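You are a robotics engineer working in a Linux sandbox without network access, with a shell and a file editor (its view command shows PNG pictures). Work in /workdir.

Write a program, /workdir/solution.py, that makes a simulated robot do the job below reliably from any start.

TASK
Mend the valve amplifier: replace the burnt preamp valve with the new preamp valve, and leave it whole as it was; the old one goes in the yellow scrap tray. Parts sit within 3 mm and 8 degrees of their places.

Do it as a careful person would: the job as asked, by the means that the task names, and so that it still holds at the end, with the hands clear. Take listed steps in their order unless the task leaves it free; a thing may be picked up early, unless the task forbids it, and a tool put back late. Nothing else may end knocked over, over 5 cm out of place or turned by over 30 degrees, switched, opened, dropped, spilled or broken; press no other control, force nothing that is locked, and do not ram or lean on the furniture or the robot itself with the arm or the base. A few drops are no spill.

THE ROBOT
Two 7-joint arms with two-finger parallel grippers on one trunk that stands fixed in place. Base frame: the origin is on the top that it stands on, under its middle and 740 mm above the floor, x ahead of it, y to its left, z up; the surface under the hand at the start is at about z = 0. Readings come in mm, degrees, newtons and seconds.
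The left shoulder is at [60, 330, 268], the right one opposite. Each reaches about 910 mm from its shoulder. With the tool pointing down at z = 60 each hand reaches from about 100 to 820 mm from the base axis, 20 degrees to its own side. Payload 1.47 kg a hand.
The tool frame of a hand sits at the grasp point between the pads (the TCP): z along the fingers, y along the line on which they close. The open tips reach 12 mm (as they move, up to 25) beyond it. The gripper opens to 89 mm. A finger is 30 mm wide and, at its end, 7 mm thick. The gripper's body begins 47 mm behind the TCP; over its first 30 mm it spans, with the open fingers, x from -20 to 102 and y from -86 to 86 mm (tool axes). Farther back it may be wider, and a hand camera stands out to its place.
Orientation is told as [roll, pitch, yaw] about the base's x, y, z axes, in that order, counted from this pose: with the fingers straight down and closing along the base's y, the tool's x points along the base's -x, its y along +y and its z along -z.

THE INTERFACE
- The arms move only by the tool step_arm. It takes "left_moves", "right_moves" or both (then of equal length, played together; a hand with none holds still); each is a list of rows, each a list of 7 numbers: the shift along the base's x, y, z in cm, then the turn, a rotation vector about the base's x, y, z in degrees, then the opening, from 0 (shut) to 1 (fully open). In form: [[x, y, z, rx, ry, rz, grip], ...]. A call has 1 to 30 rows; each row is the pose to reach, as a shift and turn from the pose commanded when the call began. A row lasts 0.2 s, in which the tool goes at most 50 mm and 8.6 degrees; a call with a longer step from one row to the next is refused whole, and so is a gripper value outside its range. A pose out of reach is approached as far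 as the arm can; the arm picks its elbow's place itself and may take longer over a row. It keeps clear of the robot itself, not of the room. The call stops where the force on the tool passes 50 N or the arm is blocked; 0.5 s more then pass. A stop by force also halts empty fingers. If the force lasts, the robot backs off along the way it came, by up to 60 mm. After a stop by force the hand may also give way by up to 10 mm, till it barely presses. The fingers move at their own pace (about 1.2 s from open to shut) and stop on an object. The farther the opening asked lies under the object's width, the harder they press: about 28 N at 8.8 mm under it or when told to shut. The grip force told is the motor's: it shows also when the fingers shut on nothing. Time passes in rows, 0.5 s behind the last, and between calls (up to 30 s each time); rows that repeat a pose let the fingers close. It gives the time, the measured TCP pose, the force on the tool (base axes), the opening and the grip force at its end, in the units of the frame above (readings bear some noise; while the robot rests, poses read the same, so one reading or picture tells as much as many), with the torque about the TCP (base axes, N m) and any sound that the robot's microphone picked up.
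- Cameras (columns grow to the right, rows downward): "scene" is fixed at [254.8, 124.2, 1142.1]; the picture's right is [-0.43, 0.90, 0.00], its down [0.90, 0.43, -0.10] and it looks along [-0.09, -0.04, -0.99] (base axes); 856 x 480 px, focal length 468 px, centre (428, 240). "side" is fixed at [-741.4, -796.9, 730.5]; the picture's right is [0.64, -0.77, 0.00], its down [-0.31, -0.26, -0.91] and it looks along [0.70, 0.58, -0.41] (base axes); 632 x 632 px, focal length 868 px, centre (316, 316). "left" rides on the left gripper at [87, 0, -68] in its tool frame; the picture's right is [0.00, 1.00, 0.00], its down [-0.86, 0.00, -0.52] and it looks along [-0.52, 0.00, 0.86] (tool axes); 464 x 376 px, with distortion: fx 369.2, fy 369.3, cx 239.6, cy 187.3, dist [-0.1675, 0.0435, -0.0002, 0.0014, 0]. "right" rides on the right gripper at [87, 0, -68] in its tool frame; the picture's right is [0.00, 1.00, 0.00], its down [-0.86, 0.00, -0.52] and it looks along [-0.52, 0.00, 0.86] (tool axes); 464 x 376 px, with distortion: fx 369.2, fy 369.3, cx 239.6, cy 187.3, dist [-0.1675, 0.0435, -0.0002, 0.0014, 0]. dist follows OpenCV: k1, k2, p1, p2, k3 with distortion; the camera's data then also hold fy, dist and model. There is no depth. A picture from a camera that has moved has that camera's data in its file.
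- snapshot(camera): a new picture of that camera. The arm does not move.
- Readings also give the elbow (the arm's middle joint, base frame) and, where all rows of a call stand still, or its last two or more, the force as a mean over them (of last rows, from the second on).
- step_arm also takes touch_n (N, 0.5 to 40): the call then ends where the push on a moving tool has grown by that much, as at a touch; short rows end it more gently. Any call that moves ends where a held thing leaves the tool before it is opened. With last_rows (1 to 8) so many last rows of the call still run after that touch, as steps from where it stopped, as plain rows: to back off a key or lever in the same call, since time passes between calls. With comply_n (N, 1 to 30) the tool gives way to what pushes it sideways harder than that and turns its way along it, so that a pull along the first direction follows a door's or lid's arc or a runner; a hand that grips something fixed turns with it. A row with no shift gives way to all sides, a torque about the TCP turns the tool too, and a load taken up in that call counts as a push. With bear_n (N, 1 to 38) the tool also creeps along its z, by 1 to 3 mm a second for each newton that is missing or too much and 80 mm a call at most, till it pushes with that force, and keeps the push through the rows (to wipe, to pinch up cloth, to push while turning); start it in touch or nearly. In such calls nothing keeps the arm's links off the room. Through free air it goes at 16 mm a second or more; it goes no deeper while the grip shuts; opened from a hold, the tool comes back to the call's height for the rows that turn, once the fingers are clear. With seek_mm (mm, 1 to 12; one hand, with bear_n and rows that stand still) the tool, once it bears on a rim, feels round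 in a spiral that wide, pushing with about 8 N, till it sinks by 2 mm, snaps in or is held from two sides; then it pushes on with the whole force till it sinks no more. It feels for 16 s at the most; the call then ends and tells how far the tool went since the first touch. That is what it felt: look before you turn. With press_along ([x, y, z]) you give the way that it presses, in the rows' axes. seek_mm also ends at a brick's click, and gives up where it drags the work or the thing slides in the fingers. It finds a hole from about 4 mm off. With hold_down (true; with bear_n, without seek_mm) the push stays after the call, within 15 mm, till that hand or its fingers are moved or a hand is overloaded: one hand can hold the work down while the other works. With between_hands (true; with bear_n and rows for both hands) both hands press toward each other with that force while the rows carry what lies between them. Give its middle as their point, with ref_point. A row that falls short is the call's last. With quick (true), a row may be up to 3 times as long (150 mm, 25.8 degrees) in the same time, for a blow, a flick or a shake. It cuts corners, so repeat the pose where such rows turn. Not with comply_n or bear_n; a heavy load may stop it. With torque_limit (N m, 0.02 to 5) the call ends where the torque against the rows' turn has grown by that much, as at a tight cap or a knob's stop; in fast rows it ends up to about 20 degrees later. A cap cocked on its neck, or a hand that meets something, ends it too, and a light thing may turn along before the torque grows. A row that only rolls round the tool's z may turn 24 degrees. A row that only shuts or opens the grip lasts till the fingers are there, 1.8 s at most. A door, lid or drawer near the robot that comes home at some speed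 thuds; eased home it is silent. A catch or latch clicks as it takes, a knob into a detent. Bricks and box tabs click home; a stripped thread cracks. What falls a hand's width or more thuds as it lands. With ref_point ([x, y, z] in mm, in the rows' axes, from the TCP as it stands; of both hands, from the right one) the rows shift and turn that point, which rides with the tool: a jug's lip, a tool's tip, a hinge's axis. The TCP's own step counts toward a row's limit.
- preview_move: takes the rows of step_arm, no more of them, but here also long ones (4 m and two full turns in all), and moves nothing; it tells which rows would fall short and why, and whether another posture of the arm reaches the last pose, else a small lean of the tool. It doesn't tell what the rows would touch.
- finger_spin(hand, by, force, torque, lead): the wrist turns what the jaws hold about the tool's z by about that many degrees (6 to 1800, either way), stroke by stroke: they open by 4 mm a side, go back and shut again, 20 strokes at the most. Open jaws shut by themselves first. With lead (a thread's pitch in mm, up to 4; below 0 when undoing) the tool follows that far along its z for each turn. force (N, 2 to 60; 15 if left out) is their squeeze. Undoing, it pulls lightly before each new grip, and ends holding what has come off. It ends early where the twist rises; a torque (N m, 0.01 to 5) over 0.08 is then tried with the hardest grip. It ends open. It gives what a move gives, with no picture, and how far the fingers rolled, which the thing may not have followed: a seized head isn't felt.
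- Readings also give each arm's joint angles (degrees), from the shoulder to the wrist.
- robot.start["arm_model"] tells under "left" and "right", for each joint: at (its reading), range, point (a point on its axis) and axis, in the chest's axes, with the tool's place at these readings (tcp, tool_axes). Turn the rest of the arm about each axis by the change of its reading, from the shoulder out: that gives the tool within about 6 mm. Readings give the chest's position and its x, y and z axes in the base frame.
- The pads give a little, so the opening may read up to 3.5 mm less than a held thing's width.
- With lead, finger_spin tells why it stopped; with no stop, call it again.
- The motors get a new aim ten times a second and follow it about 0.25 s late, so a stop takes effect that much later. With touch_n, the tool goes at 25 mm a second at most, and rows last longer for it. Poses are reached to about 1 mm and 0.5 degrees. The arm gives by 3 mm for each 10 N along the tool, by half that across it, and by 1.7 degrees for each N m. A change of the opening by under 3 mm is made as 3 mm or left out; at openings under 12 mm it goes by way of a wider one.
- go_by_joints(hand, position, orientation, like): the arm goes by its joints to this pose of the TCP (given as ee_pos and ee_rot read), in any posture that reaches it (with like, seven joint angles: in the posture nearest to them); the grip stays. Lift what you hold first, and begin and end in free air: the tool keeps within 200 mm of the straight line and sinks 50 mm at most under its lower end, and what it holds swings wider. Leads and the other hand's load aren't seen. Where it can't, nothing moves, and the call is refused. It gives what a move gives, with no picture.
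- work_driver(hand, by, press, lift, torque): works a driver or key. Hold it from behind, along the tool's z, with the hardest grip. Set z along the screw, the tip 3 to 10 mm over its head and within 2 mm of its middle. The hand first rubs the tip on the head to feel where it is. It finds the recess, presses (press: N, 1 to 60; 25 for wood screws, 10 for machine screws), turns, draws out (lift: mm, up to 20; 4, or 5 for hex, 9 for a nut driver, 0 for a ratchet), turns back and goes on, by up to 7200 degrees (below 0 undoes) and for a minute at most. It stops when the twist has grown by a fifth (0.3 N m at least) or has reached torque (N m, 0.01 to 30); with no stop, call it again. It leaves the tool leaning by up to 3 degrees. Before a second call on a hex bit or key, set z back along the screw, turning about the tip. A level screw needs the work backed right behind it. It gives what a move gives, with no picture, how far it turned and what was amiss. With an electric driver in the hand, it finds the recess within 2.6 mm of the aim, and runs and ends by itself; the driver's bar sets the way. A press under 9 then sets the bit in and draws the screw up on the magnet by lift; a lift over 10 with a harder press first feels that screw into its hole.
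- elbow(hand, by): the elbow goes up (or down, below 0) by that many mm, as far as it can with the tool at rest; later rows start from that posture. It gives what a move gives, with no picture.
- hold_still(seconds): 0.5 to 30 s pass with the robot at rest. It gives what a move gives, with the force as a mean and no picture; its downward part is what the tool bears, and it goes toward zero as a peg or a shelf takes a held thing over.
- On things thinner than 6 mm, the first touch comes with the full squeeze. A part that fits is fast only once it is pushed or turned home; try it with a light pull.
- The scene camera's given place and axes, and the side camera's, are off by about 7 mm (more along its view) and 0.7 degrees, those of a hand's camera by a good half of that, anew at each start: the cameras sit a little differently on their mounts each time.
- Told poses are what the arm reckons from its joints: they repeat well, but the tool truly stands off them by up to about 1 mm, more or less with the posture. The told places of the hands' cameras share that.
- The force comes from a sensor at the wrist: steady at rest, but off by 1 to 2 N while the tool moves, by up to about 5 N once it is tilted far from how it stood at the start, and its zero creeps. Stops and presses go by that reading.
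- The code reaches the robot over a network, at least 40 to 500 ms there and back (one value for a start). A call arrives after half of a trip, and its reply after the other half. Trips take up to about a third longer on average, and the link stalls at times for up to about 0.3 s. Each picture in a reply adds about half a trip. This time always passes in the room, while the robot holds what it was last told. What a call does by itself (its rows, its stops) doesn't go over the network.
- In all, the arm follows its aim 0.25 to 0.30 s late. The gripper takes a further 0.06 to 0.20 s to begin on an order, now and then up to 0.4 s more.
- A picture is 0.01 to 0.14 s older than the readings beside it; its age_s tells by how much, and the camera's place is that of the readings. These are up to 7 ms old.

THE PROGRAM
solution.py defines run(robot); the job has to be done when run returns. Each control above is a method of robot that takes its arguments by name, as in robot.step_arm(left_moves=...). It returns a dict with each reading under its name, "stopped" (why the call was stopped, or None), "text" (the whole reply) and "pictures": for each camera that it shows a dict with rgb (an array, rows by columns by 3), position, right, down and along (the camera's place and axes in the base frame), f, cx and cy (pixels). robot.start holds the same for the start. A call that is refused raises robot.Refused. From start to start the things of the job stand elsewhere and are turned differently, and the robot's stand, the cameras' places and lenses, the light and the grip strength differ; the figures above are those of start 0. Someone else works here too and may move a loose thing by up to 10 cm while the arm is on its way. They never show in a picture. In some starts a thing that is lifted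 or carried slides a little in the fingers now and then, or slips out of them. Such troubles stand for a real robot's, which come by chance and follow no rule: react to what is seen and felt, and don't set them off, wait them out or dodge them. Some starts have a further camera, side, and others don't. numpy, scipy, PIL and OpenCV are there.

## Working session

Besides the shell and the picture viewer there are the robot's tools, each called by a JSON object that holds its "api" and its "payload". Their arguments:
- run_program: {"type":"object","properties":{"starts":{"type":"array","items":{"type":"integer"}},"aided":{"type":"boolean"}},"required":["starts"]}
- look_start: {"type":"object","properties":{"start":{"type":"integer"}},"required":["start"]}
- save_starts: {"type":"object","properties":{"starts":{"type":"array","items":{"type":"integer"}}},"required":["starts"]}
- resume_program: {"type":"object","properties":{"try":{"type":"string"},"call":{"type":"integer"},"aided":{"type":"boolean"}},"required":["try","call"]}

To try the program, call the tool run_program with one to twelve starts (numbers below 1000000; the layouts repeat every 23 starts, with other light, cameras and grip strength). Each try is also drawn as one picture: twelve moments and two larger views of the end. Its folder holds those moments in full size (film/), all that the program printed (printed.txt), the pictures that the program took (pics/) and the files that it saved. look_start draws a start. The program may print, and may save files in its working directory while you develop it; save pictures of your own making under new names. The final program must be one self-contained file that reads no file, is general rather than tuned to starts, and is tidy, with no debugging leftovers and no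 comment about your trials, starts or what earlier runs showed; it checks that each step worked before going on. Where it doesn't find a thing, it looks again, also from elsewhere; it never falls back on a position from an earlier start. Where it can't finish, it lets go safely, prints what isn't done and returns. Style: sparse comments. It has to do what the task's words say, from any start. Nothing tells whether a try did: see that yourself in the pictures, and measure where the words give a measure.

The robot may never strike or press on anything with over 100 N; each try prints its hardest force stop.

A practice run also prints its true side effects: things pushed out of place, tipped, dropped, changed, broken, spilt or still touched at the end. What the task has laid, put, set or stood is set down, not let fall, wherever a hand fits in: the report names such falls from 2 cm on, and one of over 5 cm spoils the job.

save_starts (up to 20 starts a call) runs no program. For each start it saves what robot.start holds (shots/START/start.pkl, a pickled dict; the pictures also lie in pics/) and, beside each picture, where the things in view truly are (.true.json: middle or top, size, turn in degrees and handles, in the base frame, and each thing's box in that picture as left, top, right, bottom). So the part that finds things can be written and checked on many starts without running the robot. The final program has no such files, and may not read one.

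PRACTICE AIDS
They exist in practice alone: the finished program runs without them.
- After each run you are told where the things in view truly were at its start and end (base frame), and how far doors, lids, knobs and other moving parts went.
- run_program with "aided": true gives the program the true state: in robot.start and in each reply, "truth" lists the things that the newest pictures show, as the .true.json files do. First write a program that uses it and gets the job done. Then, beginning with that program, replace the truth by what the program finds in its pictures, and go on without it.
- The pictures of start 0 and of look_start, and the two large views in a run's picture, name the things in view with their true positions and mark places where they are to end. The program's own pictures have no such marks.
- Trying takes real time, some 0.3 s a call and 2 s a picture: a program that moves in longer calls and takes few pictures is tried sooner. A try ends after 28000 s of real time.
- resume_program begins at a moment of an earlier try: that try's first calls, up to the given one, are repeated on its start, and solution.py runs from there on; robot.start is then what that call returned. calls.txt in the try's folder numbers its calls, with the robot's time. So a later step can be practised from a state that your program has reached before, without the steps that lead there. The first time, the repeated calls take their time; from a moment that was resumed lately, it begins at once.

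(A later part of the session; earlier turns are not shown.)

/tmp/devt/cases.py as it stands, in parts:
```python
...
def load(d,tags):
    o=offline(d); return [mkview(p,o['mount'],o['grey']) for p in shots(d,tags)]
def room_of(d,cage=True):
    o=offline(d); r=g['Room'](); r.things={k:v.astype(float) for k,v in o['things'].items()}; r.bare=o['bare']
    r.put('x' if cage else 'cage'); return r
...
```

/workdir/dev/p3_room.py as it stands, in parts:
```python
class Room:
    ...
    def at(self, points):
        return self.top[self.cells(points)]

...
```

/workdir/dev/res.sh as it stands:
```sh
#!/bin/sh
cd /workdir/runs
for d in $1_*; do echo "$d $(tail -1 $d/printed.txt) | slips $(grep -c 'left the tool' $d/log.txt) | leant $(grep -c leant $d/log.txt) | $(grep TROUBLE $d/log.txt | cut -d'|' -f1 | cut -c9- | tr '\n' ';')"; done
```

{"api": "run_program", "payload": {"starts": [1,3,4,7,9,12], "aided": true}}

```text
start 1: the program ran to its end; ended at 621 s after 418 calls; force stops 0; side effects: none; picture: runs/043_start1/film.png
truly, at the start (base frame, mm): new preamp valve middle [131.0, -202.0, 39.0], turned -113.0 degrees; valve cage middle [135.0, 20.0, 115.0], turned -90.0 degrees; yellow scrap tray top [265.0, -332.0, 4.0], turned 90.0 degrees; amplifier leaflet middle [460.0, 141.0, 133.0], turned -88.0 degrees; valve amplifier middle [158.0, 20.0, 59.0], turned -90.0 degrees; yellow scrap tray middle [265.0, -332.0, 13.0], turned -90.0 degrees; blue mini plug middle [374.0, -152.0, 5.0], turned 90.0 degrees; blue mini plug middle [374.0, -258.0, 5.0], turned 90.0 degrees; blue mini plug middle [374.0, -292.0, 5.0], turned 90.0 degrees; blue mini plug middle [374.0, -222.0, 5.0], turned 90.0 degrees; blue mini plug middle [374.0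, -328.0, 5.0], turned 90.0 degrees; blue mini plug middle [374.0, -188.0, 5.0], turned 90.0 degrees
truly, at the end (base frame, mm): new preamp valve middle [131.0, -202.0, 39.0], turned -113.0 degrees; power valve middle [135.0, 20.0, 100.0], turned -90.0 degrees; rectifier valve middle [135.0, -36.0, 96.0], turned -90.0 degrees; valve shield middle [166.0, 651.0, 13.0], turned -135.0 degrees; valve cage middle [288.0, 491.0, 55.0], turned -90.0 degrees; burnt preamp valve middle [135.0, 76.0, 89.0], turned -90.0 degrees; yellow scrap tray top [265.0, -332.0, 4.0], turned 90.0 degrees; red mini plug middle [374.0, 651.0, 5.0], turned 90.0 degrees; red mini plug middle [374.0, 618.0, 5.0], turned 90.0 degrees; red mini plug middle [374.0, 582.0, 5.0], turned 90.0 degrees; red mini plug middle [374.0, 548.0, 5.0], turned 90.0 degrees; red mini plug middle [374.0, 512.0, 5.0], turned 90.0 degrees; red harness lead middle [449.0, 600.0, 2.0]; red harness lead middle [449.0, 530.0, 2.0]
Trouble: the arm was stopped on its way.
Trouble: the shield could not be gripped the right way.
Trouble: the shield could not be gripped the right way.
Trouble: the shield could not be gripped the right way.
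Trouble: the shield could not be gripped the right way.
Trouble: the shield could not be gripped the right way.
Trouble: the shield could not be gripped the right way.
Not done: put the shield back, put the cage back.

start 3: the program ran to its end; ended at 385 s after 262 calls; force stops 0; side effects: none; picture: runs/043_start3/film.png
truly, at the start (base frame, mm): new preamp valve middle [148.0, -101.0, 27.0], turned -39.0 degrees; power valve middle [135.0, 70.0, 100.0], turned -90.0 degrees; rectifier valve middle [135.0, 14.0, 96.0], turned -90.0 degrees; valve shield middle [135.0, 126.0, 89.0], turned -90.0 degrees; valve cage middle [135.0, 70.0, 115.0], turned -90.0 degrees; yellow scrap tray top [265.0, -282.0, 4.0], turned 90.0 degrees; amplifier leaflet middle [450.0, 165.0, 133.0], turned -97.0 degrees; blue mini plug middle [374.0, -138.0, 5.0], turned 90.0 degrees; blue mini plug middle [374.0, -172.0, 5.0], turned 90.0 degrees; blue mini plug middle [374.0, -102.0, 5.0], turned 90.0 degrees; blue mini plug middle [374.0, -208.0, 5.0], turned 90.0 degrees; blue mini plug middle [374.0, -242.0, 5.0], turned 90.0 degrees; blue harness lead middle [449.0, -119.0, 2.0]; blue harness lead middle [449.0, -189.0, 2.0]; blue mini plug middle [374.0, -278.0, 5.0], turned 90.0 degrees; blue harness lead middle [449.0, -259.0, 2.0]
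truly, at the end (base frame, mm): new preamp valve middle [148.0, -101.0, 27.0], turned -39.0 degrees; power valve middle [135.0, 70.0, 100.0], turned -90.0 degrees; rectifier valve middle [135.0, 14.0, 96.0], turned -90.0 degrees; valve shield middle [135.0, 126.0, 89.0], turned 64.0 degrees; valve cage middle [254.0, 531.0, 55.0], turned -90.0 degrees; burnt preamp valve middle [135.0, 126.0, 89.0], turned -90.0 degrees; yellow scrap tray top [265.0, -282.0, 4.0], turned 90.0 degrees; valve amplifier middle [158.0, 70.0, 59.0], turned -90.0 degrees; amplifier leaflet middle [450.0, 165.0, 133.0], turned -97.0 degrees; spare valve board middle [92.0, -160.0, 11.0], turned -92.0 degrees
Trouble: the arm was stopped on its way.
Trouble: the arm was stopped on its way.
The amplifier is mended.

start 4: the program ran to its end; ended at 117 s after 71 calls; force stops 0; side effects: none; picture: runs/043_start4/film.png
truly, at the start (base frame, mm): new preamp valve middle [142.0, -214.0, 27.0], turned 44.0 degrees; valve cage middle [135.0, 70.0, 115.0], turned -90.0 degrees; yellow scrap tray top [265.0, -282.0, 4.0], turned 90.0 degrees; amplifier leaflet middle [453.0, 154.0, 133.0], turned -87.0 degrees; valve amplifier middle [158.0, 70.0, 59.0], turned -90.0 degrees; blue mini plug middle [374.0, -138.0, 5.0], turned 90.0 degrees; blue mini plug middle [374.0, -172.0, 5.0], turned 90.0 degrees; blue mini plug middle [374.0, -102.0, 5.0], turned 90.0 degrees
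truly, at the end (base frame, mm): new preamp valve middle [142.0, -214.0, 27.0], turned 44.0 degrees; power valve middle [135.0, 70.0, 100.0], turned -90.0 degrees; rectifier valve middle [135.0, 14.0, 96.0], turned -90.0 degrees; valve shield middle [325.0, 348.0, 13.0], turned 29.0 degrees; valve cage middle [255.0, 530.0, 55.0], turned -90.0 degrees; burnt preamp valve middle [135.0, 126.0, 89.0], turned -90.0 degrees; yellow scrap tray top [265.0, -282.0, 4.0], turned 90.0 degrees; amplifier leaflet middle [453.0, 154.0, 133.0], turned -87.0 degrees; red mini plug middle [374.0, 562.0, 5.0], turned 90.0 degrees; valve amplifier middle [158.0, 70.0, 59.0], turned -90.0 degrees; red mini plug middle [374.0, 598.0, 5.0], turned 90.0 degrees; red harness lead middle [449.0, 580.0, 2.0]; red mini plug middle [374.0, 632.0, 5.0], turned 90.0 degrees
Trouble: the arm was stopped on its way.
Trouble: the shield is out of reach.
Trouble: the shield is out of reach.
Trouble: the shield is out of reach.
Trouble: the shield is out of reach.
Trouble: the shield is out of reach.
Not done: take the shield off, put the burnt valve in the scrap tray, fit the new valve, put the shield back, put the cage back.

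start 7: the program ran to its end; ended at 290 s after 164 calls; force stops 0; side effects: none; picture: runs/043_start7/film.png
truly, at the start (base frame, mm): new preamp valve middle [67.0, -219.0, 39.0], turned -20.0 degrees; power valve middle [135.0, 20.0, 100.0], turned -90.0 degrees; rectifier valve middle [135.0, -36.0, 96.0], turned -90.0 degrees; valve shield middle [135.0, 76.0, 89.0], turned -90.0 degrees; valve cage middle [135.0, 20.0, 115.0], turned -90.0 degrees; yellow scrap tray top [265.0, -332.0, 4.0], turned 90.0 degrees; amplifier leaflet middle [456.0, 154.0, 133.0], turned -69.0 degrees; blue mini plug middle [374.0, -222.0, 5.0], turned 90.0 degrees; blue mini plug middle [374.0, -258.0, 5.0], turned 90.0 degrees; blue mini plug middle [374.0, -188.0, 5.0], turned 90.0 degrees; blue mini plug middle [374.0, -292.0, 5.0], turned 90.0 degrees; blue mini plug middle [374.0, -152.0, 5.0], turned 90.0 degrees; valve amplifier middle [158.0, 20.0, 59.0], turned -90.0 degrees; yellow scrap tray middle [265.0, -332.0, 13.0], turned -90.0 degrees; blue mini plug middle [374.0, -328.0, 5.0], turned 90.0 degrees; blue harness lead middle [449.0, -239.0, 2.0]
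truly, at the end (base frame, mm): new preamp valve middle [67.0, -219.0, 39.0], turned -20.0 degrees; power valve middle [135.0, 20.0, 100.0], turned -90.0 degrees; rectifier valve middle [135.0, -36.0, 96.0], turned -90.0 degrees; valve shield middle [135.0, 76.0, 89.0], turned -8.0 degrees; valve cage middle [294.0, 482.0, 55.0], turned -90.0 degrees; burnt preamp valve middle [136.0, 76.0, 89.0], turned -90.0 degrees; yellow scrap tray top [265.0, -332.0, 4.0], turned 90.0 degrees; valve amplifier middle [158.0, 20.0, 59.0], turned -90.0 degrees; amplifier leaflet middle [456.0, 154.0, 133.0], turned -69.0 degrees; spare valve board middle [102.0, -213.0, 11.0], turned -92.0 degrees
Trouble: the arm was stopped on its way.
The amplifier is mended.

start 9: the program ran to its end; ended at 297 s after 196 calls; force stops 0; side effects: none; picture: runs/043_start9/film.png
truly, at the start (base frame, mm): new preamp valve middle [69.0, -158.0, 39.0], turned 141.0 degrees; power valve middle [135.0, 20.0, 100.0], turned -90.0 degrees; rectifier valve middle [135.0, -36.0, 96.0], turned -90.0 degrees; valve shield middle [135.0, 76.0, 89.0], turned -90.0 degrees; valve cage middle [135.0, 20.0, 115.0], turned -90.0 degrees; yellow scrap tray top [265.0, -332.0, 4.0], turned 90.0 degrees; amplifier leaflet middle [462.0, 165.0, 133.0], turned -102.0 degrees; valve amplifier middle [158.0, 20.0, 59.0], turned -90.0 degrees; blue mini plug middle [374.0, -222.0, 5.0], turned 90.0 degrees; blue mini plug middle [374.0, -188.0, 5.0], turned 90.0 degrees; blue mini plug middle [374.0, -258.0, 5.0], turned 90.0 degrees; blue mini plug middle [374.0, -152.0, 5.0], turned 90.0 degrees; blue mini plug middle [374.0, -292.0, 5.0], turned 90.0 degrees
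truly, at the end (base frame, mm): new preamp valve middle [69.0, -158.0, 39.0], turned 141.0 degrees; power valve middle [135.0, 20.0, 100.0], turned -90.0 degrees; rectifier valve middle [135.0, -36.0, 96.0], turned -90.0 degrees; valve shield middle [135.0, 76.0, 89.0], turned -33.0 degrees; valve cage middle [294.0, 483.0, 55.0], turned -90.0 degrees; burnt preamp valve middle [135.0, 76.0, 89.0], turned -90.0 degrees; yellow scrap tray top [265.0, -332.0, 4.0], turned 90.0 degrees; valve amplifier middle [158.0, 20.0, 59.0], turned -90.0 degrees; amplifier leaflet middle [462.0, 165.0, 133.0], turned -102.0 degrees; spare valve board middle [95.0, -199.0, 11.0], turned -93.0 degrees
Trouble: the arm was stopped on its way.
Trouble: the socket is out of reach.
The amplifier is mended.

start 12: the program ran to its end; ended at 441 s after 257 calls; force stops 0; side effects: none; picture: runs/043_start12/film.png
truly, at the start (base frame, mm): new preamp valve middle [143.0, -159.0, 27.0], turned 72.0 degrees; power valve middle [135.0, 20.0, 100.0], turned -90.0 degrees; rectifier valve middle [135.0, -36.0, 96.0], turned -90.0 degrees; valve shield middle [135.0, 76.0, 89.0], turned -90.0 degrees; valve cage middle [135.0, 20.0, 115.0], turned -90.0 degrees; yellow scrap tray top [265.0, -332.0, 4.0], turned 90.0 degrees; amplifier leaflet middle [447.0, 134.0, 133.0], turned -90.0 degrees; valve amplifier middle [158.0, 20.0, 59.0], turned -90.0 degrees; blue mini plug middle [374.0, -258.0, 5.0], turned 90.0 degrees; blue mini plug middle [374.0, -222.0, 5.0], turned 90.0 degrees; blue mini plug middle [374.0, -292.0, 5.0], turned 90.0 degrees; blue mini plug middle [374.0, -188.0, 5.0], turned 90.0 degrees; yellow scrap tray middle [265.0, -332.0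, 13.0], turned -90.0 degrees
truly, at the end (base frame, mm): new preamp valve middle [143.0, -159.0, 27.0], turned 72.0 degrees; power valve middle [135.0, 20.0, 100.0], turned -90.0 degrees; rectifier valve middle [135.0, -36.0, 96.0], turned -90.0 degrees; valve shield middle [135.0, 76.0, 89.0], turned 123.0 degrees; valve cage middle [294.0, 482.0, 55.0], turned -90.0 degrees; burnt preamp valve middle [135.0, 76.0, 89.0], turned -90.0 degrees; yellow scrap tray top [265.0, -332.0, 4.0], turned 90.0 degrees; valve amplifier middle [158.0, 20.0, 59.0], turned -90.0 degrees; amplifier leaflet middle [447.0, 134.0, 133.0], turned -90.0 degrees; spare valve board middle [88.0, -187.0, 11.0], turned -88.0 degrees
Trouble: the arm was stopped on its way.
Trouble: the arm was stopped on its way.
Trouble: the socket is out of reach.
The amplifier is mended.
```

```bash
cd /workdir/runs; for s in 1 4; do echo == $s; awk '/DROP/{f=1} f' 043_start$s/log.txt | grep -v '^[0-9]* step' | cut -c1-200 | head -90; done
```

```text
== 1
DROP shield [246.9, 221.5, 128.4]
TROUBLE the arm was stopped on its way | T [254.0, 186.0, 13.0] -126.0 90
50 snap shield_far
53 snap shield_far
56 snap shield_far
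lead [276.7  170.2    0.   323.41  90.  ] 6.07
59 snap shield_near
62 snap shield_near
65 snap shield_near
found [276.59 169.56   0.   321.06  90.  ] 3.19 | T [254.0, 186.0, 13.0] -126.0 90
FLIPPED
grasp 251.79 37 [251.99 197.98  33.45] [  7.82  22.11 139.6 ]
69 snap shield_over
sight [ 4.74  7.45 -0.  ] 0.78 | T [254.0, 186.0, 13.0] -126.0 90
81 elbo l t 131.9 [162.6, 642.3, 75.8] [-0.1, -0.3, -104.6] F [-0.5, 0.0, 0.4] M [0.0, -0.07, 0.01] w 43.5 J [-28, -13, -45, 156, -17, 35, 16] {'by': 120} ['left hand out of reach, approached as far a
grasp 89.99 44 [161.02 636.08  31.37] [ 40.01  30.78 -99.03]
84 snap shield_over
sight [-1.24  3.28 -0.  ] 5.97 | T [163.0, 653.0, 13.0] -15.0 90
89 elbo l t 144.4 [160.9, 636.2, 57.1] [0.1, 43.8, -104.5] F [-1.1, 0.3, -0.9] M [0.03, -0.18, -0.13] w 26.0 J [-42, -14, -35, 167, -165, 20, 159] {'by': 120} ['left hand out of reach, approached as f
94 elbo l t 153.2 [146.9, 655.5, 244.0] [-0.2, -46.1, -14.9] F [0.5, 1.3, -0.1] M [-0.17, 0.05, -0.11] w 26.0 J [-61, -17, -37, 136, 32, 78, 56] {'by': 120} ['left hand out of reach, approached as far
101 elbo l t 166.7 [146.9, 655.4, 94.2] [-0.4, -46.2, -14.5] F [0.2, 1.3, -0.6] M [-0.19, -0.04, -0.11] w 44.0 J [-58, 5, -41, 142, 49, 67, 31] {'by': 120} ['left hand out of reach, approached as far 
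grasp 13.67 44 [164.91 650.82  52.53] [  0.     0.   -17.87]
104 snap shield_over
refit shield 1 [ 0.1  -1.33 -0.   -0.    0.    0.  ] 0.16 | T [165.0, 651.0, 29.0] 54.0 180
refit shield 1 [-1.36  0.46 -0.   -0.   -0.   -0.  ] 0.71 | T [165.0, 651.0, 29.0] 54.0 180
grasp 0.0 44 [148.6  655.28  53.46] [ -6.02 -45.73 -14.18]
107 snap shield_over
refit shield 1 [-5.65  1.32 -0.   -0.   -0.   -0.  ] 0.42 | T [165.0, 651.0, 29.0] 54.0 180
112 elbo l t 180.6 [148.7, 655.3, 78.8] [-0.4, -46.3, -14.4] F [0.5, 1.2, -0.5] M [-0.18, 0.01, -0.12] w 26.0 J [-55, 9, -43, 142, 52, 67, 28] {'by': 120} ['left hand out of reach, approached as far a
118 elbo l t 192.2 [148.0, 668.0, 231.0] [0.0, 43.9, 135.4] F [0.8, 1.0, -0.3] M [-0.13, 0.09, -0.11] w 26.0 J [-18, 10, -80, 117, 33, 100, -152] {'by': 120} ['left hand out of reach, approached as fa
125 elbo l t 203.0 [148.3, 667.7, 71.4] [0.0, 44.0, 135.4] F [0.9, 0.9, 0.2] M [-0.11, 0.14, -0.11] w 44.0 J [-69, 19, -24, 126, 35, 77, -161] {'by': 120} ['left hand out of reach, approached as far a
grasp 187.97 44 [170.31 645.85  31.6 ] [ 11.62  28.49 -43.85]
129 snap shield_over
sight [ 3.47  1.07 -0.  ] 1.9 | T [168.0, 652.0, 13.0] -135.0 90
grasp 191.66 44 [173.71 641.81  30.5 ] [  5.87  14.22 -44.61]
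142 snap shield_over
sight [ 2.24  2.3  -0.  ] 3.95 | T [168.0, 651.0, 13.0] -134.0 90
TROUBLE the shield could not be gripped the right way | T [167.0, 649.0, 13.0] -135.0 90
grasp 191.65 44 [174.5 641.5  30.5] [  5.87  14.22 -44.61]
156 snap shield_over
sight [-0.05  0.58 -0.  ] 3.86 | T [167.0, 649.0, 13.0] -135.0 90
grasp 187.42 44 [170.47 647.01  31.69] [ 11.74  28.44 -43.82]
169 snap shield_over
sight [ 0.9 -2.  -0. ] 1.87 | T [166.0, 650.0, 13.0] -135.0 90
grasp 191.66 44 [173.86 641.36  30.5 ] [  5.87  14.22 -44.61]
182 snap shield_over
sight [ 0.81  0.98 -0.  ] 3.84 | T [167.0, 649.0, 13.0] -135.0 90
grasp 191.65 44 [174.35 641.55  30.4 ] [  5.87  14.22 -44.61]
195 snap shield_over
sight [ 1.05  0.46 -0.  ] 2.85 | T [167.0, 649.0, 13.0] -135.0 90
TROUBLE the shield could not be gripped the right way | T [168.0, 650.0, 13.0] -134.0 90
grasp 187.42 44 [171.02 646.16  30.99] [ 11.74  28.44 -43.82]
209 snap shield_over
sight [ 1.78 -1.15 -0.  ] 1.83 | T [168.0, 650.0, 13.0] -134.0 90
grasp 191.66 44 [174.11 641.61  29.9 ] [  5.87  14.22 -44.61]
222 snap shield_over
sight [ 0.63  0.15 -0.  ] 4.06 | T [167.0, 649.0, 13.0] -135.0 90
grasp 191.65 44 [173.95 641.85  30.1 ] [  5.87  14.22 -44.61]
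235 snap shield_over
sight [ 0.17  0.2  -0.  ] 4.58 | T [166.0, 649.0, 13.0] -135.0 90
grasp 191.65 44 [174.25 641.95  30.1 ] [  5.87  14.22 -44.61]
248 snap shield_over
sight [-0.34  0.38 -0.  ] 4.39 | T [167.0, 650.0, 13.0] -135.0 90
TROUBLE the shield could not be gripped the right way | T [166.0, 649.0, 13.0] -135.0 90
grasp 191.65 44 [174. 642.  30.] [  5.87  14.22 -44.61]
262 snap shield_over
sight [ 0.2   0.38 -0.  ] 4.4 | T [166.0, 649.0, 13.0] -135.0 90
grasp 187.42 44 [170.92 646.36  30.89] [ 11.74  28.44 -43.82]
275 snap shield_over
sight [ 1.2  -0.32 -0.  ] 1.76 | T [167.0, 650.0, 13.0] -135.0 90
grasp 187.42 44 [170.28 646.32  30.79] [ 11.74  28.44 -43.82]
288 snap shield_over
sight [ 0.87 -0.16 -0.  ] 1.78 | T [166.0, 651.0, 13.0] -135.0 90
grasp 187.42 44 [170.38 646.02  30.79] [ 11.74  28.44 -43.82]
301 snap shield_over
sight [ 0.81 -0.   -0.  ] 1.7 | T [166.0, 651.0, 13.0] -135.0 90
TROUBLE the shield could not be gripped the right way | T [166.0, 651.0, 13.0] -135.0 90
grasp 187.42 44 [170.33 645.97  30.69] [ 11.74  28.44 -43.82]
315 snap shield_over
sight [ 0.16  0.03 -0.  ] 1.6 | T [166.0, 651.0, 13.0] -135.0 90
grasp 191.65 44 [174.15 641.96  29.7 ] [  5.87  14.22 -44.61]
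328 snap shield_over
sight [-0.67  1.12 -0.  ] 4.12 | T [166.0, 650.0, 13.0] -135.0 90
grasp 191.65 44 [174.65 642.56  29.6 ] [  5.87  14.22 -44.61]
341 snap shield_over
sight [-1.37  0.02 -0.  ] 3.2 | T [165.0, 650.0, 13.0] -135.0 90
grasp 191.65 44 [174.15 641.95  29.2 ] [  5.87  14.22 -44.61]
354 snap shield_over
sight [-0.53  1.04 -0.  ] 4.98 | T [166.0, 650.0, 13.0] -135.0 90
TROUBLE the shield could not be gripped the right way | T [167.0, 651.0, 13.0] -135.0 90
== 4
DROP shield [222.7, 250.8, 128.4]
TROUBLE the arm was stopped on its way | T [325.0, 348.0, 13.0] 29.0 90
50 snap shield_far
53 snap shield_far
56 snap shield_far
lead [337.09 320.5    0.   294.74  85.69] 2.59
59 snap shield_near
62 snap shield_near
65 snap shield_near
found [337.43 322.36   0.   297.15  87.3 ] 6.75 | T [325.0, 348.0, 13.0] 29.0 90
FLIPPED
TROUBLE the shield is out of reach | T [325.0, 348.0, 13.0] 29.0 90
TROUBLE the shield is out of reach | T [325.0, 348.0, 13.0] 29.0 90
TROUBLE the shield is out of reach | T [325.0, 348.0, 13.0] 29.0 90
TROUBLE the shield is out of reach | T [325.0, 348.0, 13.0] 29.0 90
TROUBLE the shield is out of reach | T [325.0, 348.0, 13.0] 29.0 90
```

```bash
cd /workdir/dev; sed -n 1,80p train2.py | cut -c1-220; cd ../runs;  for s in 9 12; do echo == $s; grep -B8 'TROUBLE the socket' 043_start$s/log.txt | cut -c1-250; done; tail -32 043_start4/log.txt | cut -c1-200
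```

```text
import sys,time; sys.path.insert(0,'/workdir/dev')
from cases import *
from labels import *
globals().update({k:v for k,v in g.items() if k not in('log',)})
from scipy.optimize import minimize
np.set_printoptions(precision=2,suppress=True,linewidth=220)
rng=np.random.default_rng(1)
ROD={'v':('new valve',True),'d':('new valve',True),'o':('burnt valve',True),'s':('shield',False)}
def true_X(f,H,A):
    X=np.array([[H[0],H[1],0,bearing(A),round(np.degrees(np.arccos(np.clip(A[2],-1,1))))]],float)
    if X[0,4]>85: X[0,4]=90
    if X[0,4]<5: X[0,4]=0
    X[0,2]=H[2]-f.poses(X)[0][0,2]
    if abs(X[0,2])<3: X[0,2]=0
    return X
def write(L):
    out='\n\nLOOKS = {\n'
    for n,two in L.items():
        out+=f"    '{n}': ("+(',\n'+' '*(len(n)+9)).join('dict('+', '.join(f'{a}={b:g}' for a,b in w.items())+')' for w in two)+'),\n'
    open('/workdir/dev/p1_looks.py','w').write(out[:-2]+'}\n')
def mine(kinds,verbose,only=None):
  for case in all_cases():
    d,k,t,key=case['d'],case['k'],case['t'],case['key']
    kk='v' if k=='d' else k
    if kk not in kinds or (only and only not in key): continue
    rod=Valve(ROD[k][0]) if ROD[k][1] else Shield(); H,A=true_pose(case)
    f_=f'/tmp/data_{kk}.pkl'; DATA=DD.setdefault(kk,pickle.load(open(f_,'rb')) if os.path.exists(f_) else {})
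    for tag,V,room in view_sets(case):
        t0=time.time(); far='far' in tag
        M_=[np.eye(3)-np.outer(v.axes[:,2],v.axes[:,2]) for v in V]; aim=np.linalg.solve(sum(M_)+1e-6*np.eye(3),sum(m@v.eye for m,v in zip(M_,V)))
        away=d>'015' and len(V)>1 and np.linalg.norm((aim-H)[:2])>(150 if far else 50)
        if len(V)<2 and d>'015': continue
        f=Finder(rod,V,room,aim if away else H+rng.normal(0,25 if far else 4,3)*[1,1,0])
        S=f.seeds(150 if far else 60)
        if not len(S): continue
        S=S[np.argsort(-f.score(S))]
        X,s=f.refine(S); tt=time.time()-t0
        Xa=np.r_[X,f.refine(S,1,1.5)[0],f.refine(S[S[:,4]==0],3)[0],f.refine(S[S[:,4]>0],3)[0]]
        Xt0=true_X(f,H,A)
        if Xt0[0,4]==90:
            fl=Xt0.copy(); fl[0,:2]=(H-A*(2*rod.top-rod.length))[:2]; fl[0,3]+=180; Xa=np.r_[Xa,f.refine(fl.repeat(3,0),4,1.5)[0]]
        sa=f.score(Xa); F,cnt=f.mean_traits(Xa); Hs,As=f.poses(Xa)
        mid=lambda H,A:H-A*(rod.top-rod.length/2)
        err=np.linalg.norm(mid(Hs,As)-mid(H,A),axis=1); ang=np.degrees(np.arccos(np.clip(As@A,-1,1)))
        bad=((err>13)|(ang>40))&(cnt>0)
        Xt,st=f.refine(Xt0.repeat(4,0),4,.6); Ft,ct=f.mean_traits(Xt[:1]); names=list(F)
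        M=np.array([F[n] for n in names]).T; pen=sa-np.where(Xa[:,4]==0,*(sum(w*F.get(n,1) for n,w in l.items()) for l in rod.looks))
        D=DATA.setdefault((key,tag),dict(neg=np.zeros((0,len(names)+2)))); D['names']=names
        D['pos']=np.r_[[Ft[n][0] for n in names],Xt[0,4]==0] if ct[0]>0 and not case.get('hard') and not away else None; D['w']=1+1.5*(15<Xt0[0,4]<75)
        new=np.c_[M,Xa[:,4]==0,np.minimum(pen,0)*(pen<-.6)][bad][np.argsort(-sa[bad])]
        D['neg']=np.r_[D['neg'],new[new[:,-2]==0][:30],new[new[:,-2]==1][:20]][-250:]
        ok=err[0]<6 and ang[0]<15; riv=sa[bad].max() if bad.any() else -9
        if away:
            if riv>-3.5: print(key,tag,'AWAY rival %.1f'%riv,X[0].round(),flush=True)
        elif not ok or verbose or st[0]<0 or riv>st[0]-1: print(key,tag.ljust(5),'t%d'%Xt0[0,4],len(V),ct[0],'%.1fs'%tt,'OK ' if ok else 'BAD','true %.1f'%st[0],'best %.1f'%s[0],'rival %.1f'%riv,'err %.1f ang %.0f'%(err[
  for kk in DD: pickle.dump(DD[kk],open(f'/tmp/data_{kk}.pkl','wb'))
def solve(kinds):
  for kk in kinds:
    D=list(pickle.load(open(f'/tmp/data_{kk}.pkl','rb')).values()); names=D[0]['names']; two=[]
    for up in (1,0):
        P=np.array([v['pos'][:-1] for v in D if v['pos'] is not None and v['pos'][-1]==up]).reshape(-1,len(names))
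        Wp=np.array([v.get('w',1) for v in D if v['pos'] is not None and v['pos'][-1]==up])
        N_=[v['neg'][v['neg'][:,-2]==up] for v in D]; N_=[n for n in N_ if len(n)]
        Nf=np.concatenate(N_); idx=np.repeat(np.arange(len(N_)),[len(n) for n in N_]); k=len(P)/len(N_)
        def loss(w):
            zp=P@w[:-1]+w[-1]; z=Nf[:,:-2]@w[:-1]+w[-1]+Nf[:,-1]
            e=np.exp(np.minimum(2*z,60)); S=np.bincount(idx,e)+1e-30; zz=np.log(S)/2
            l=(Wp*np.logaddexp(0,1-zp)).sum()+np.logaddexp(0,zz).sum()*k**.5+.05*(w[:-1]**2).sum()+.25*np.sqrt(w[:-1]**2+.003).sum()
            gp=-Wp/(1+np.exp(zp-1)); gn=(k**.5/(1+np.exp(-zz)))[idx]*e/S[idx]
            return l,np.r_[P.T@gp+Nf[:,:-2].T@gn+.1*w[:-1]+.25*w[:-1]/np.sqrt(w[:-1]**2+.003),gp.sum()+gn.sum()]
        w=minimize(loss,np.zeros(len(names)+1),jac=True).x
        small=abs(w[:-1])<.3; w[-1]+=P.mean(0)[small]@w[:-1][small]
        two.append({**{n:round(x,1) for n,x,sm in zip(names,w,small) if not sm},'bias':round(w[-1],1)})
        print(kk,'up' if up else 'lying',len(P),{a:float(b) for a,b in two[-1].items()})
    L=lib('p1_looks')['LOOKS']; L[ROD[kk][0]]=tuple(two); write(L); LOOKS[ROD[kk][0]]=tuple(two)
DD={}
if __name__=='__main__':
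    import io,contextlib
    n=int(sys.argv[2])
    for i in range(n):
== 9
161 step l t 238.0 [166.6, 651.1, 49.9] [0.2, 0.0, 0.2] F [-0.4, -0.4, -0.1] M [0.06, -0.06, 0.01] w 43.7 J [-100, -4, 29, 156, 4, 27, 105] {'touch_n': 4} 
162 step l t 239.4 [166.6, 651.1, 50.0] [0.2, 0.0, 0.2] F [-0.4, -0.3, -0.2] M [0.04, -0.06, 0.01] w 25.7 J [-100, -4, 29, 156, 4, 27, 105]  
163 snap shield_grip
refit shield 1 [ 0.06 -0.01 -0.    0.    0.    0.  ] 0.99 | T [166.0, 651.0, 29.0] -33.0 0
164 step l t 241.9 [166.7, 650.7, 76.5] [-0.1, 0.0, 0.2] F [-0.3, 0.2, -0.5] M [-0.03, -0.05, -0.01] w 25.7 J [-98, -9, 28, 154, 8, 34, 102]  
165 preview left hand would fall short: row 26, 27 (row 26: joint 2, 7 at its end (1 is at the shoulder); short by 2.0 mm and 5.0 de
166 preview left hand would fall short: row 25, 26 (row 25: joint 2, 7 at its end (1 is at the shoulder); short by 2.0 mm and 5.0 de
167 preview left hand would fall short: row 27, 28 (row 27: joint 2, 7 at its end (1 is at the shoulder); short by 2.0 mm and 5.0 de
TROUBLE the socket is out of reach | T [166.0, 651.0, 55.0] -33.0 0
== 12
224 step l t 379.9 [165.0, 647.7, 51.1] [0.1, 0.3, -0.1] F [0.7, 0.5, -0.1] M [-0.07, 0.12, 0.02] w 43.5 J [-60, -4, -11, 156, -2, 27, 110] {'touch_n': 4} 
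225 step l t 381.4 [165.0, 647.7, 51.1] [0.1, 0.3, -0.1] F [0.7, 0.5, -0.1] M [-0.08, 0.12, 0.02] w 25.5 J [-60, -4, -11, 156, -2, 27, 110]  
226 snap shield_grip
refit shield 1 [ 0.54 -0.04 -0.   -0.   -0.    0.  ] 0.91 | T [165.0, 647.0, 29.0] 122.0 0
227 step l t 384.3 [164.9, 647.5, 77.2] [0.2, 0.2, -0.1] F [0.8, 0.5, -0.5] M [-0.08, 0.14, 0.01] w 25.5 J [-60, -9, -11, 155, -4, 33, 111]  
228 preview left hand would fall short: row 26, 27 (row 26: joint 2, 7 at its end (1 is at the shoulder); short by 1.0 mm and 5.0 de
229 preview left hand would fall short: row 26 (row 26: joint 2, 7 at its end (1 is at the shoulder); short by 1.0 mm and 7.0 degree
230 preview left hand would fall short: row 27, 28 (row 27: joint 2, 7 at its end (1 is at the shoulder); short by 1.0 mm and 5.0 de
TROUBLE the socket is out of reach | T [165.0, 647.0, 54.0] 122.0 0
44 step l t 72.5 [222.5, 250.6, 128.3] [0.0, 0.2, 72.9] F [0.0, 0.1, 0.1] M [-0.01, 0.04, 0.0] w 37.6 J [45, -67, -24, 177, -23, 69, -62]  ['heard: thud']
45 step l t 73.9 [222.7, 250.8, 128.4] [-0.1, 0.1, 72.8] F [0.1, -0.2, 0.2] M [0.03, 0.04, 0.0] w 0.0 J [45, -67, -23, 177, -23, 69, -62]  
DROP shield [222.7, 250.8, 128.4]
TROUBLE the arm was stopped on its way | T [325.0, 348.0, 13.0] 29.0 90
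46 step l t 76.8 [222.6, 250.1, 228.9] [-0.2, 0.2, 72.8] F [0.1, 0.2, 0.5] M [-0.04, 0.03, 0.0] w 0.0 J [50, -68, -17, 161, -15, 86, -61]  
47 step l t 78.4 [222.5, 250.0, 228.6] [-0.1, 0.1, 72.8] F [-0.5, 0.0, 0.3] M [0.0, -0.04, 0.0] w 55.9 J [50, -68, -16, 161, -15, 86, -61]  
49 step l t 81.6 [187.3, 241.9, 276.9] [0.2, -0.1, 15.1] F [0.0, 0.3, -0.1] M [-0.04, 0.03, 0.0] w 55.9 J [70, -74, -17, 154, -17, 99, -101]  
50 snap shield_far
52 step l t 85.1 [222.6, 165.8, 254.6] [0.2, -0.3, 90.4] F [-0.2, 0.2, 0.5] M [-0.04, 0.0, 0.01] w 55.9 J [53, -51, -5, 152, -4, 79, -39]  
53 snap shield_far
55 step l t 90.0 [296.7, 293.1, 255.1] [-0.1, -0.2, -149.9] F [-0.1, 0.1, -0.1] M [-0.02, 0.01, 0.02] w 55.9 J [9, -49, 0, 151, 0, 77, 39]  
56 snap shield_far
lead [337.09 320.5    0.   294.74  85.69] 2.59
58 step l t 96.8 [310.5, 360.8, 128.8] [0.1, 0.1, -44.9] F [0.1, -0.3, 0.0] M [0.04, 0.04, 0.01] w 55.9 J [-21, -39, 16, 166, 13, 51, 118]  
59 snap shield_near
61 step l t 100.8 [318.2, 339.6, 142.9] [0.1, -0.3, -134.8] F [-0.2, 0.2, 0.0] M [-0.03, -0.01, 0.0] w 55.9 J [0, -37, -2, 164, -1, 53, 44]  
62 snap shield_near
64 step l t 104.5 [343.6, 327.9, 235.9] [0.3, -0.1, 135.1] F [-0.1, -0.1, 0.1] M [0.01, 0.01, 0.01] w 55.9 J [24, -40, -20, 148, -13, 71, -31]  
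65 snap shield_near
found [337.43 322.36   0.   297.15  87.3 ] 6.75 | T [325.0, 348.0, 13.0] 29.0 90
FLIPPED
TROUBLE the shield is out of reach | T [325.0, 348.0, 13.0] 29.0 90
66 step l t 110.0 [343.4, 327.0, 260.2] [0.2, 0.0, 135.2] F [-0.2, 0.1, -0.1] M [0.0, 0.0, 0.02] w 55.9 J [26, -41, -20, 144, -13, 75, -30]  
TROUBLE the shield is out of reach | T [325.0, 348.0, 13.0] 29.0 90
67 step l t 111.5 [343.4, 327.2, 259.9] [0.2, 0.0, 135.2] F [-0.2, -0.3, 0.0] M [0.05, 0.01, 0.02] w 55.9 J [26, -41, -20, 144, -13, 75, -30]  
TROUBLE the shield is out of reach | T [325.0, 348.0, 13.0] 29.0 90
68 step l t 112.7 [343.3, 327.2, 259.9] [0.3, 0.0, 135.2] F [-0.2, 0.3, 0.0] M [-0.03, -0.01, 0.01] w 55.9 J [26, -41, -20, 144, -13, 75, -30]  
TROUBLE the shield is out of reach | T [325.0, 348.0, 13.0] 29.0 90
69 step l t 114.0 [343.4, 327.2, 259.9] [0.3, 0.0, 135.2] F [-0.3, 0.0, -0.1] M [0.01, -0.02, 0.02] w 55.9 J [26, -41, -20, 144, -13, 75, -30]  
TROUBLE the shield is out of reach | T [325.0, 348.0, 13.0] 29.0 90
70 step l t 115.4 [343.4, 327.2, 259.9] [0.3, 0.0, 135.2] F [-0.3, -0.1, -0.1] M [0.02, -0.01, 0.01] w 55.9 J [26, -41, -20, 144, -13, 75, -30]  
71 step l t 116.7 [343.0, 327.5, 320.5] [0.2, 0.0, 135.2] F [-0.1, 0.1, -0.1] M [-0.01, 0.02, 0.0] w 55.9 J [26, -41, -17, 134, -11, 85, -31]  
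```

View /workdir/runs/043_start4/film.png

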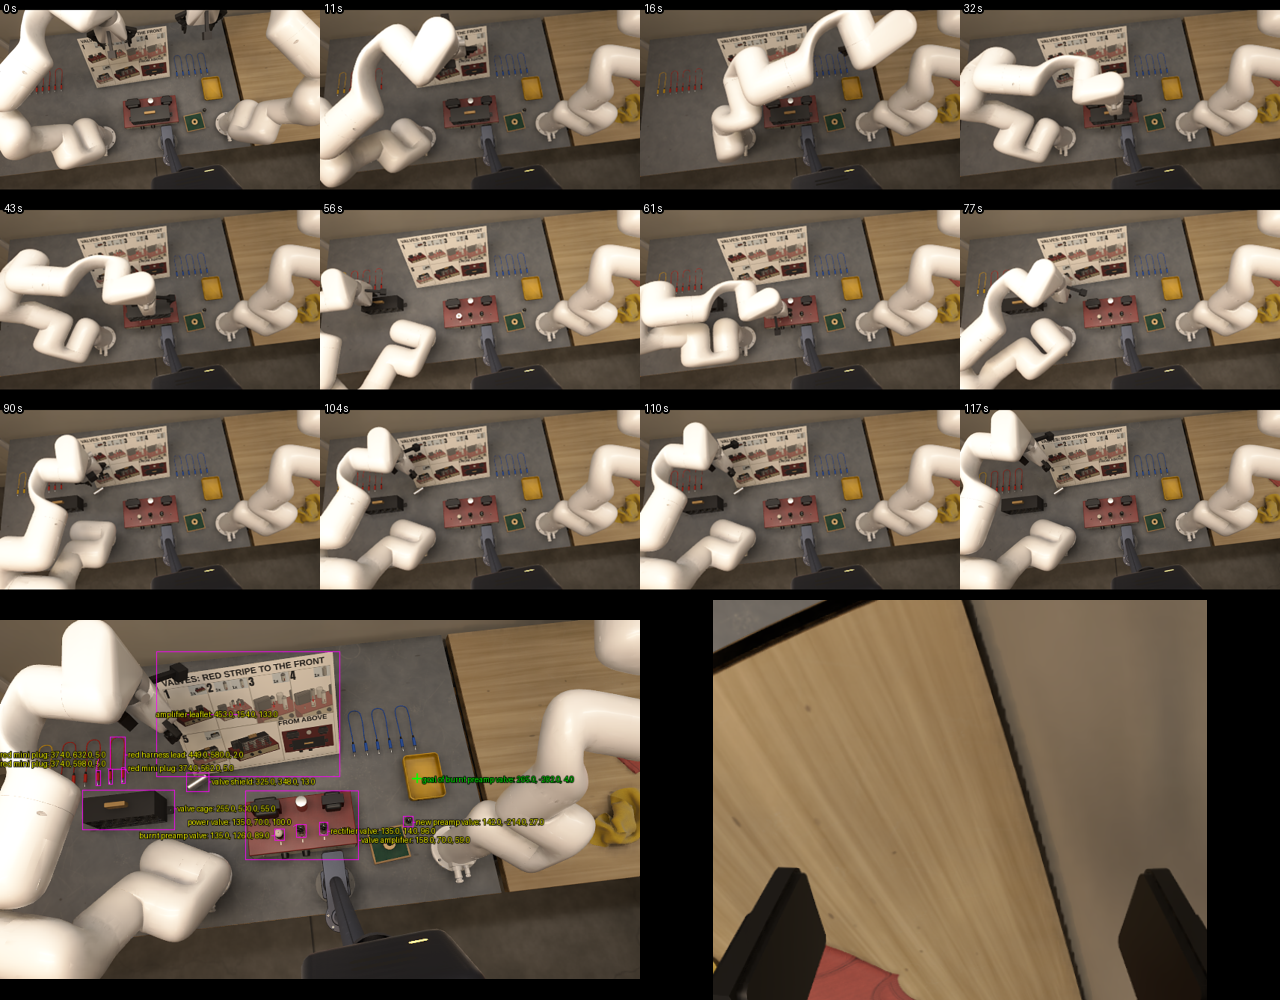

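```bash
cd /workdir/dev; cat cases.py | cut -c1-240; cat t_map.py | cut -c1-200; python3 - <<'E'
import pickle
P=pickle.load(open('/workdir/runs/043_start4/pics.pkl','rb'))
for t in P[1]['truth']:
    if 'leaflet' in t['name']: print(t)
E
```

```text
import sys,pickle,os; sys.path.insert(0,'/workdir/dev')
from ds import *
import types
g=lib('p1_core','p1_looks','p2_view','p3_room','p3_sparts','p3_tfind','p4_job','p5_steps'); g['log']=lambda *a:None
N={'v':'new preamp valve','d':'new preamp valve','s':'valve shield','o':'burnt preamp valve'}
START=pickle.load(open('/workdir/shots/0/start.pkl','rb'))
def offline(d):
    """mount, grey, room things for a run"""
    f=f'/tmp/cache_{d}.pkl'
    if os.path.exists(f): return pickle.load(open(f,'rb'))
    S=[p for p in shots(d) if p['tag']=='survey']
    job=g['Job'](types.SimpleNamespace(start=START))
    job.shots=[(p['pic'],np.array(p['pos'],float),g['camera_axes'](p['pic'])@TOLD[1].T) for p in S]; job.told=TOLD
    pictures=[s[0] for s in job.shots]; job.mount=g['measure_mount'](pictures,TOLD); job.grey=np.median([g['light_and_hue'](p['rgb'])[1] for p in pictures],(0,1,2))
    far=job.map_table(); near=[mkview(p,job.mount,job.grey) for p in shots(d,['cage_round','cage'])[:3]]
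    try: job.align(far,near); job.map_table()
    except g['Trouble'] as e: print(d,'no align',len(near))
    out=dict(mount=job.mount,grey=job.grey,things={k:v.astype(np.float16) for k,v in job.room.things.items()},bare=job.room.bare)
    pickle.dump(out,open(f,'wb')); return out
def mkview(p,mount,grey):
    q=p['pic']; T=np.array([q[k] for k in('right','down','along')]).T@TOLD[1].T
    v=g['View'](q,np.array(p['pos'],float),T,mount,p['w'],grey); v.info=p; return v
def load(d,tags):
    o=offline(d); return [mkview(p,o['mount'],o['grey']) for p in shots(d,tags)]
def room_of(d,cage=True):
    o=offline(d); r=g['Room'](); r.things={k:v.astype(float) for k,v in o['things'].items()}; r.bare=o['bare']
    r.put('x' if cage else 'cage'); return r
RUNS=[d.split('/')[-1] for d in sorted(glob.glob('/workdir/runs/01[0-4]_*'))]
def cases(runs=RUNS):
    for d in runs:
        P=pickle.load(open(f'/workdir/runs/{d}/pics.pkl','rb'))
        for k in 'vsod':
            T=[t for p in P if p['tag'] in(k+'far',k+'near') for t in p['truth'] if t['name']==N[k]]
            if T: yield d,k,T[-1]
from cases import *
ims=[];labs=[]
for d in sys.argv[1:]:
    r=room_of(d,True); im=cv2.applyColorMap(np.uint8(np.clip(np.sqrt(r.top)*14,0,255)),cv2.COLORMAP_JET); im[(r.top==0)&r.bare]=(90,90,90)
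    n=int(d.split('start')[1])%23
    import json; J=json.load(open(glob.glob(f'/workdir/shots/{n}/pics/*scene*.true.json')[0])); J=J if isinstance(J,list) else J.get('things',J)
    t=[t for t in J if 'leaflet' in t['name']][0]; P=g['Pose']().moved(*t['centre'],t['yaw'])([[210,96,0],[-210,96,0],[-210,-96,0],[210,-96,0]])
    cv2.polylines(im,[np.int32(np.array(r.cells(P)).T[:,::-1])],True,(255,255,255))
    ims.append(im[::-1,::-1,::-1][20:250].copy()); labs.append(d)
mont(ims,'/tmp/m1.png',3,1,labs)
{'name': 'amplifier leaflet', 'centre': [453.0, 154.0, 133.0], 'size': [420.0, 193.0, 265.0], 'yaw': -87.0, 'tilt': 0, 'foot_top_z': [0.0, 265.0]}
```

```bash
cd /workdir/dev; OMP_NUM_THREADS=1 python3 t_map.py 043_start4 043_start1 043_start3 043_start7 043_start9 043_start12; OMP_NUM_THREADS=1 python3 - <<'E'
from cases import *
np.set_printoptions(linewidth=200)
r=room_of('043_start4')
for y in range(400,290,-12): print(y,[int(r.at(np.array([x,y]))) for x in range(300,380,6)])
E
```

```text
400 [0, 0, 0, 0, 0, 0, 0, 0, 0, 0, 0, 0, 0, 0]
388 [0, 0, 0, 0, 0, 0, 0, 0, 0, 0, 0, 0, 0, 0]
376 [0, 0, 0, 0, 0, 0, 6, 20, 34, 48, 62, 75, 89, 103]
364 [0, 0, 0, 0, 0, 0, 13, 27, 41, 55, 69, 82, 96, 110]
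352 [0, 0, 0, 0, 0, 0, 13, 27, 41, 55, 69, 82, 96, 110]
340 [0, 0, 0, 0, 0, 0, 13, 27, 41, 55, 69, 82, 96, 110]
328 [0, 0, 0, 0, 0, 0, 13, 27, 41, 55, 69, 82, 96, 110]
316 [0, 0, 0, 0, 0, 0, 13, 27, 41, 55, 69, 82, 96, 110]
304 [0, 0, 0, 0, 0, 0, 13, 27, 41, 55, 69, 82, 96, 110]
292 [0, 0, 0, 0, 0, 0, 13, 27, 41, 55, 69, 82, 96, 110]
```

View /tmp/m1.png

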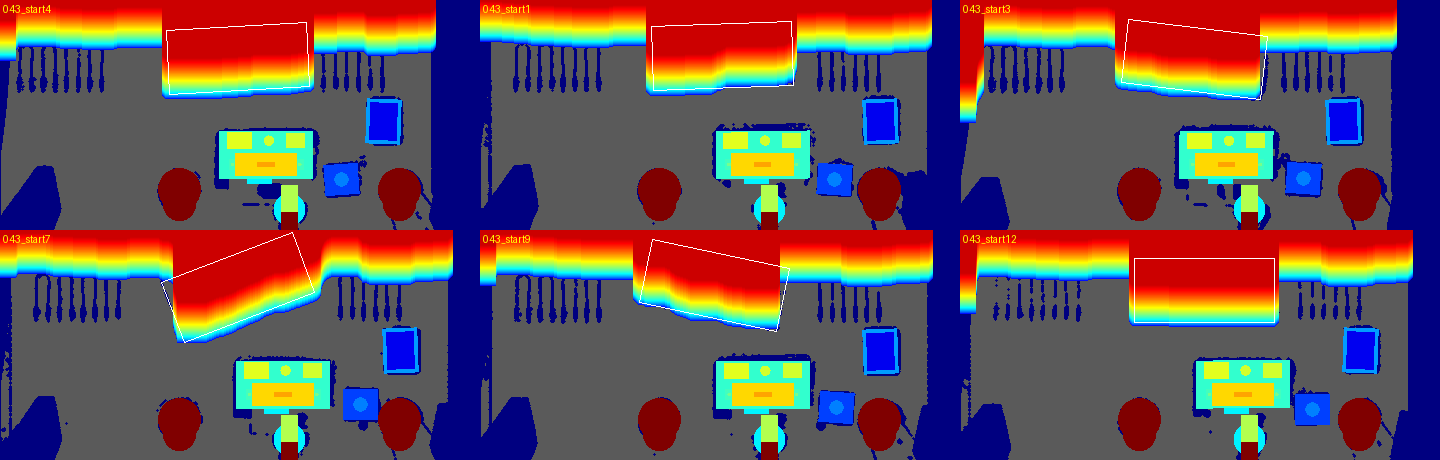

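```bash
cd /workdir/runs; for r in 026 027 028 029 030 031 032 033 034 035 036 037 038 039 040; do n=$(ls -d ${r}_* | wc -l); h=$(grep -l PLAN ${r}_*/log.txt 2>/dev/null| wc -l); ok=$(grep -l 'is mended' ${r}_*/printed.txt | wc -l); s=$(grep -l 'left the tool' ${r}_*/log.txt | wc -l); echo $r n $n hooked $h ok $ok slipped $s; done; for r in 030 031 032 033 034 035 040; do ../dev/res.sh $r | grep -v '| $' | cut -c1-260; done
```

```text
026 n 6 hooked 0 ok 6 slipped 2
027 n 6 hooked 0 ok 5 slipped 2
028 n 7 hooked 0 ok 7 slipped 0
029 n 8 hooked 8 ok 2 slipped 0
030 n 8 hooked 8 ok 2 slipped 3
031 n 12 hooked 0 ok 11 slipped 5
032 n 12 hooked 0 ok 11 slipped 0
033 n 12 hooked 0 ok 11 slipped 2
034 n 12 hooked 0 ok 12 slipped 2
035 n 12 hooked 0 ok 11 slipped 2
036 n 4 hooked 0 ok 2 slipped 1
037 n 6 hooked 0 ok 3 slipped 0
038 n 6 hooked 0 ok 4 slipped 0
039 n 6 hooked 0 ok 4 slipped 3
040 n 12 hooked 0 ok 10 slipped 1
030_start0 The amplifier is mended. | slips 2 | leant 0 | the arm was stopped on its way;the new valve did not come up ;the new valve slipped out ;the arm was stopped on its way ;the cage did not come up ;
030_start1 Not done: take the shield off, put the burnt valve in the scrap tray, fit the new valve, put the shield back, put the cage back. | slips 0 | leant 0 | the shield did not come up ;the shield is nowhere to be seen ;the shield is nowhere to be seen ;th
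030_start2 Not done: put the burnt valve in the scrap tray, fit the new valve, put the shield back, put the cage back. | slips 0 | leant 0 | the arm was stopped on its way;the burnt valve is out of reach ;the burnt valve is out of reach ;the burnt valve is out
030_start3 Not done: put the cage back. | slips 0 | leant 0 | the new valve did not come up ;the new valve has turned in the fingers ;the shield did not come up ;the cage is not to be seen standing anywhere ;the cage is not to be seen standing anywhere ;the ca
030_start4 Not done: put the burnt valve in the scrap tray, fit the new valve, put the shield back, put the cage back. | slips 1 | leant 0 | the burnt valve did not come up ;the fingers met something over the burnt valve ;the burnt valve is out of reach ;the b
030_start6 Not done: take the shield off, put the burnt valve in the scrap tray, fit the new valve, put the shield back, put the cage back. | slips 0 | leant 0 | the arm was stopped on its way ;the shield is out of reach ;the shield is out of reach ;the shield
030_start7 The amplifier is mended. | slips 0 | leant 0 | the burnt valve did not come up ;the arm was stopped on its way ;
030_start8 Not done: put the burnt valve in the scrap tray, fit the new valve, put the shield back, put the cage back. | slips 2 | leant 0 | the arm was stopped on its way ;the burnt valve did not come up ;the arm was stopped on its way;the burnt valve is out 
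031_start200 The amplifier is mended. | slips 2 | leant 0 | the cage did not come up ;the arm was stopped on its way ;
031_start202 Not done: put the cage back. | slips 2 | leant 0 | the cage did not come up ;the cage did not come up ;the cage is not to be seen standing anywhere ;the cage is not to be seen standing anywhere ;
031_start203 The amplifier is mended. | slips 2 | leant 0 | the cage did not come up ;the cage did not come up ;
031_start207 The amplifier is mended. | slips 1 | leant 0 | the arm was stopped on its way ;
031_start210 The amplifier is mended. | slips 1 | leant 0 | the arm was stopped on its way ;
031_start212 The amplifier is mended. | slips 0 | leant 0 | the socket is out of reach ;
032_start221 Not done: fit the new valve, put the shield back, put the cage back. | slips 0 | leant 0 | the new valve does not sit right ;the new valve does not sit right ;the new valve does not sit right ;the new valve does not sit right ;
033_start233 The amplifier is mended. | slips 1 | leant 0 | the arm was stopped on its way ;
033_start234 The amplifier is mended. | slips 1 | leant 0 | the cage did not come up ;
033_start235 Not done: fit the new valve, put the shield back, put the cage back. | slips 0 | leant 0 | the cage is not to be seen standing anywhere ;the new valve is nowhere to be seen ;the new valve is nowhere to be seen ;the new valve is out of reach ;the n
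034_start244 The amplifier is mended. | slips 1 | leant 0 | the cage did not come up ;
034_start258 The amplifier is mended. | slips 1 | leant 0 | the arm was stopped on its way ;
035_start249 The amplifier is mended. | slips 0 | leant 0 | the socket is out of reach ;
035_start250 Not done: put the cage back. | slips 1 | leant 0 | the arm was stopped on its way ;the cage is not to be seen standing anywhere ;the cage is not to be seen standing anywhere ;the cage is not to be seen standing anywhere ;
035_start256 The amplifier is mended. | slips 1 | leant 0 | the arm was stopped on its way ;
040_start268 Not done: put the shield back, put the cage back. | slips 1 | leant 0 | the arm was stopped on its way ;the shield is nowhere to be seen ;the shield is nowhere to be seen ;the shield is nowhere to be seen ;the shield is nowhere to be seen ;the shi
040_start271 Not done: fit the new valve, put the shield back, put the cage back. | slips 0 | leant 0 | the new valve is nowhere to be seen ;the new valve is nowhere to be seen ;the new valve is nowhere to be seen ;the new valve is nowhere to be seen ;the new 
```

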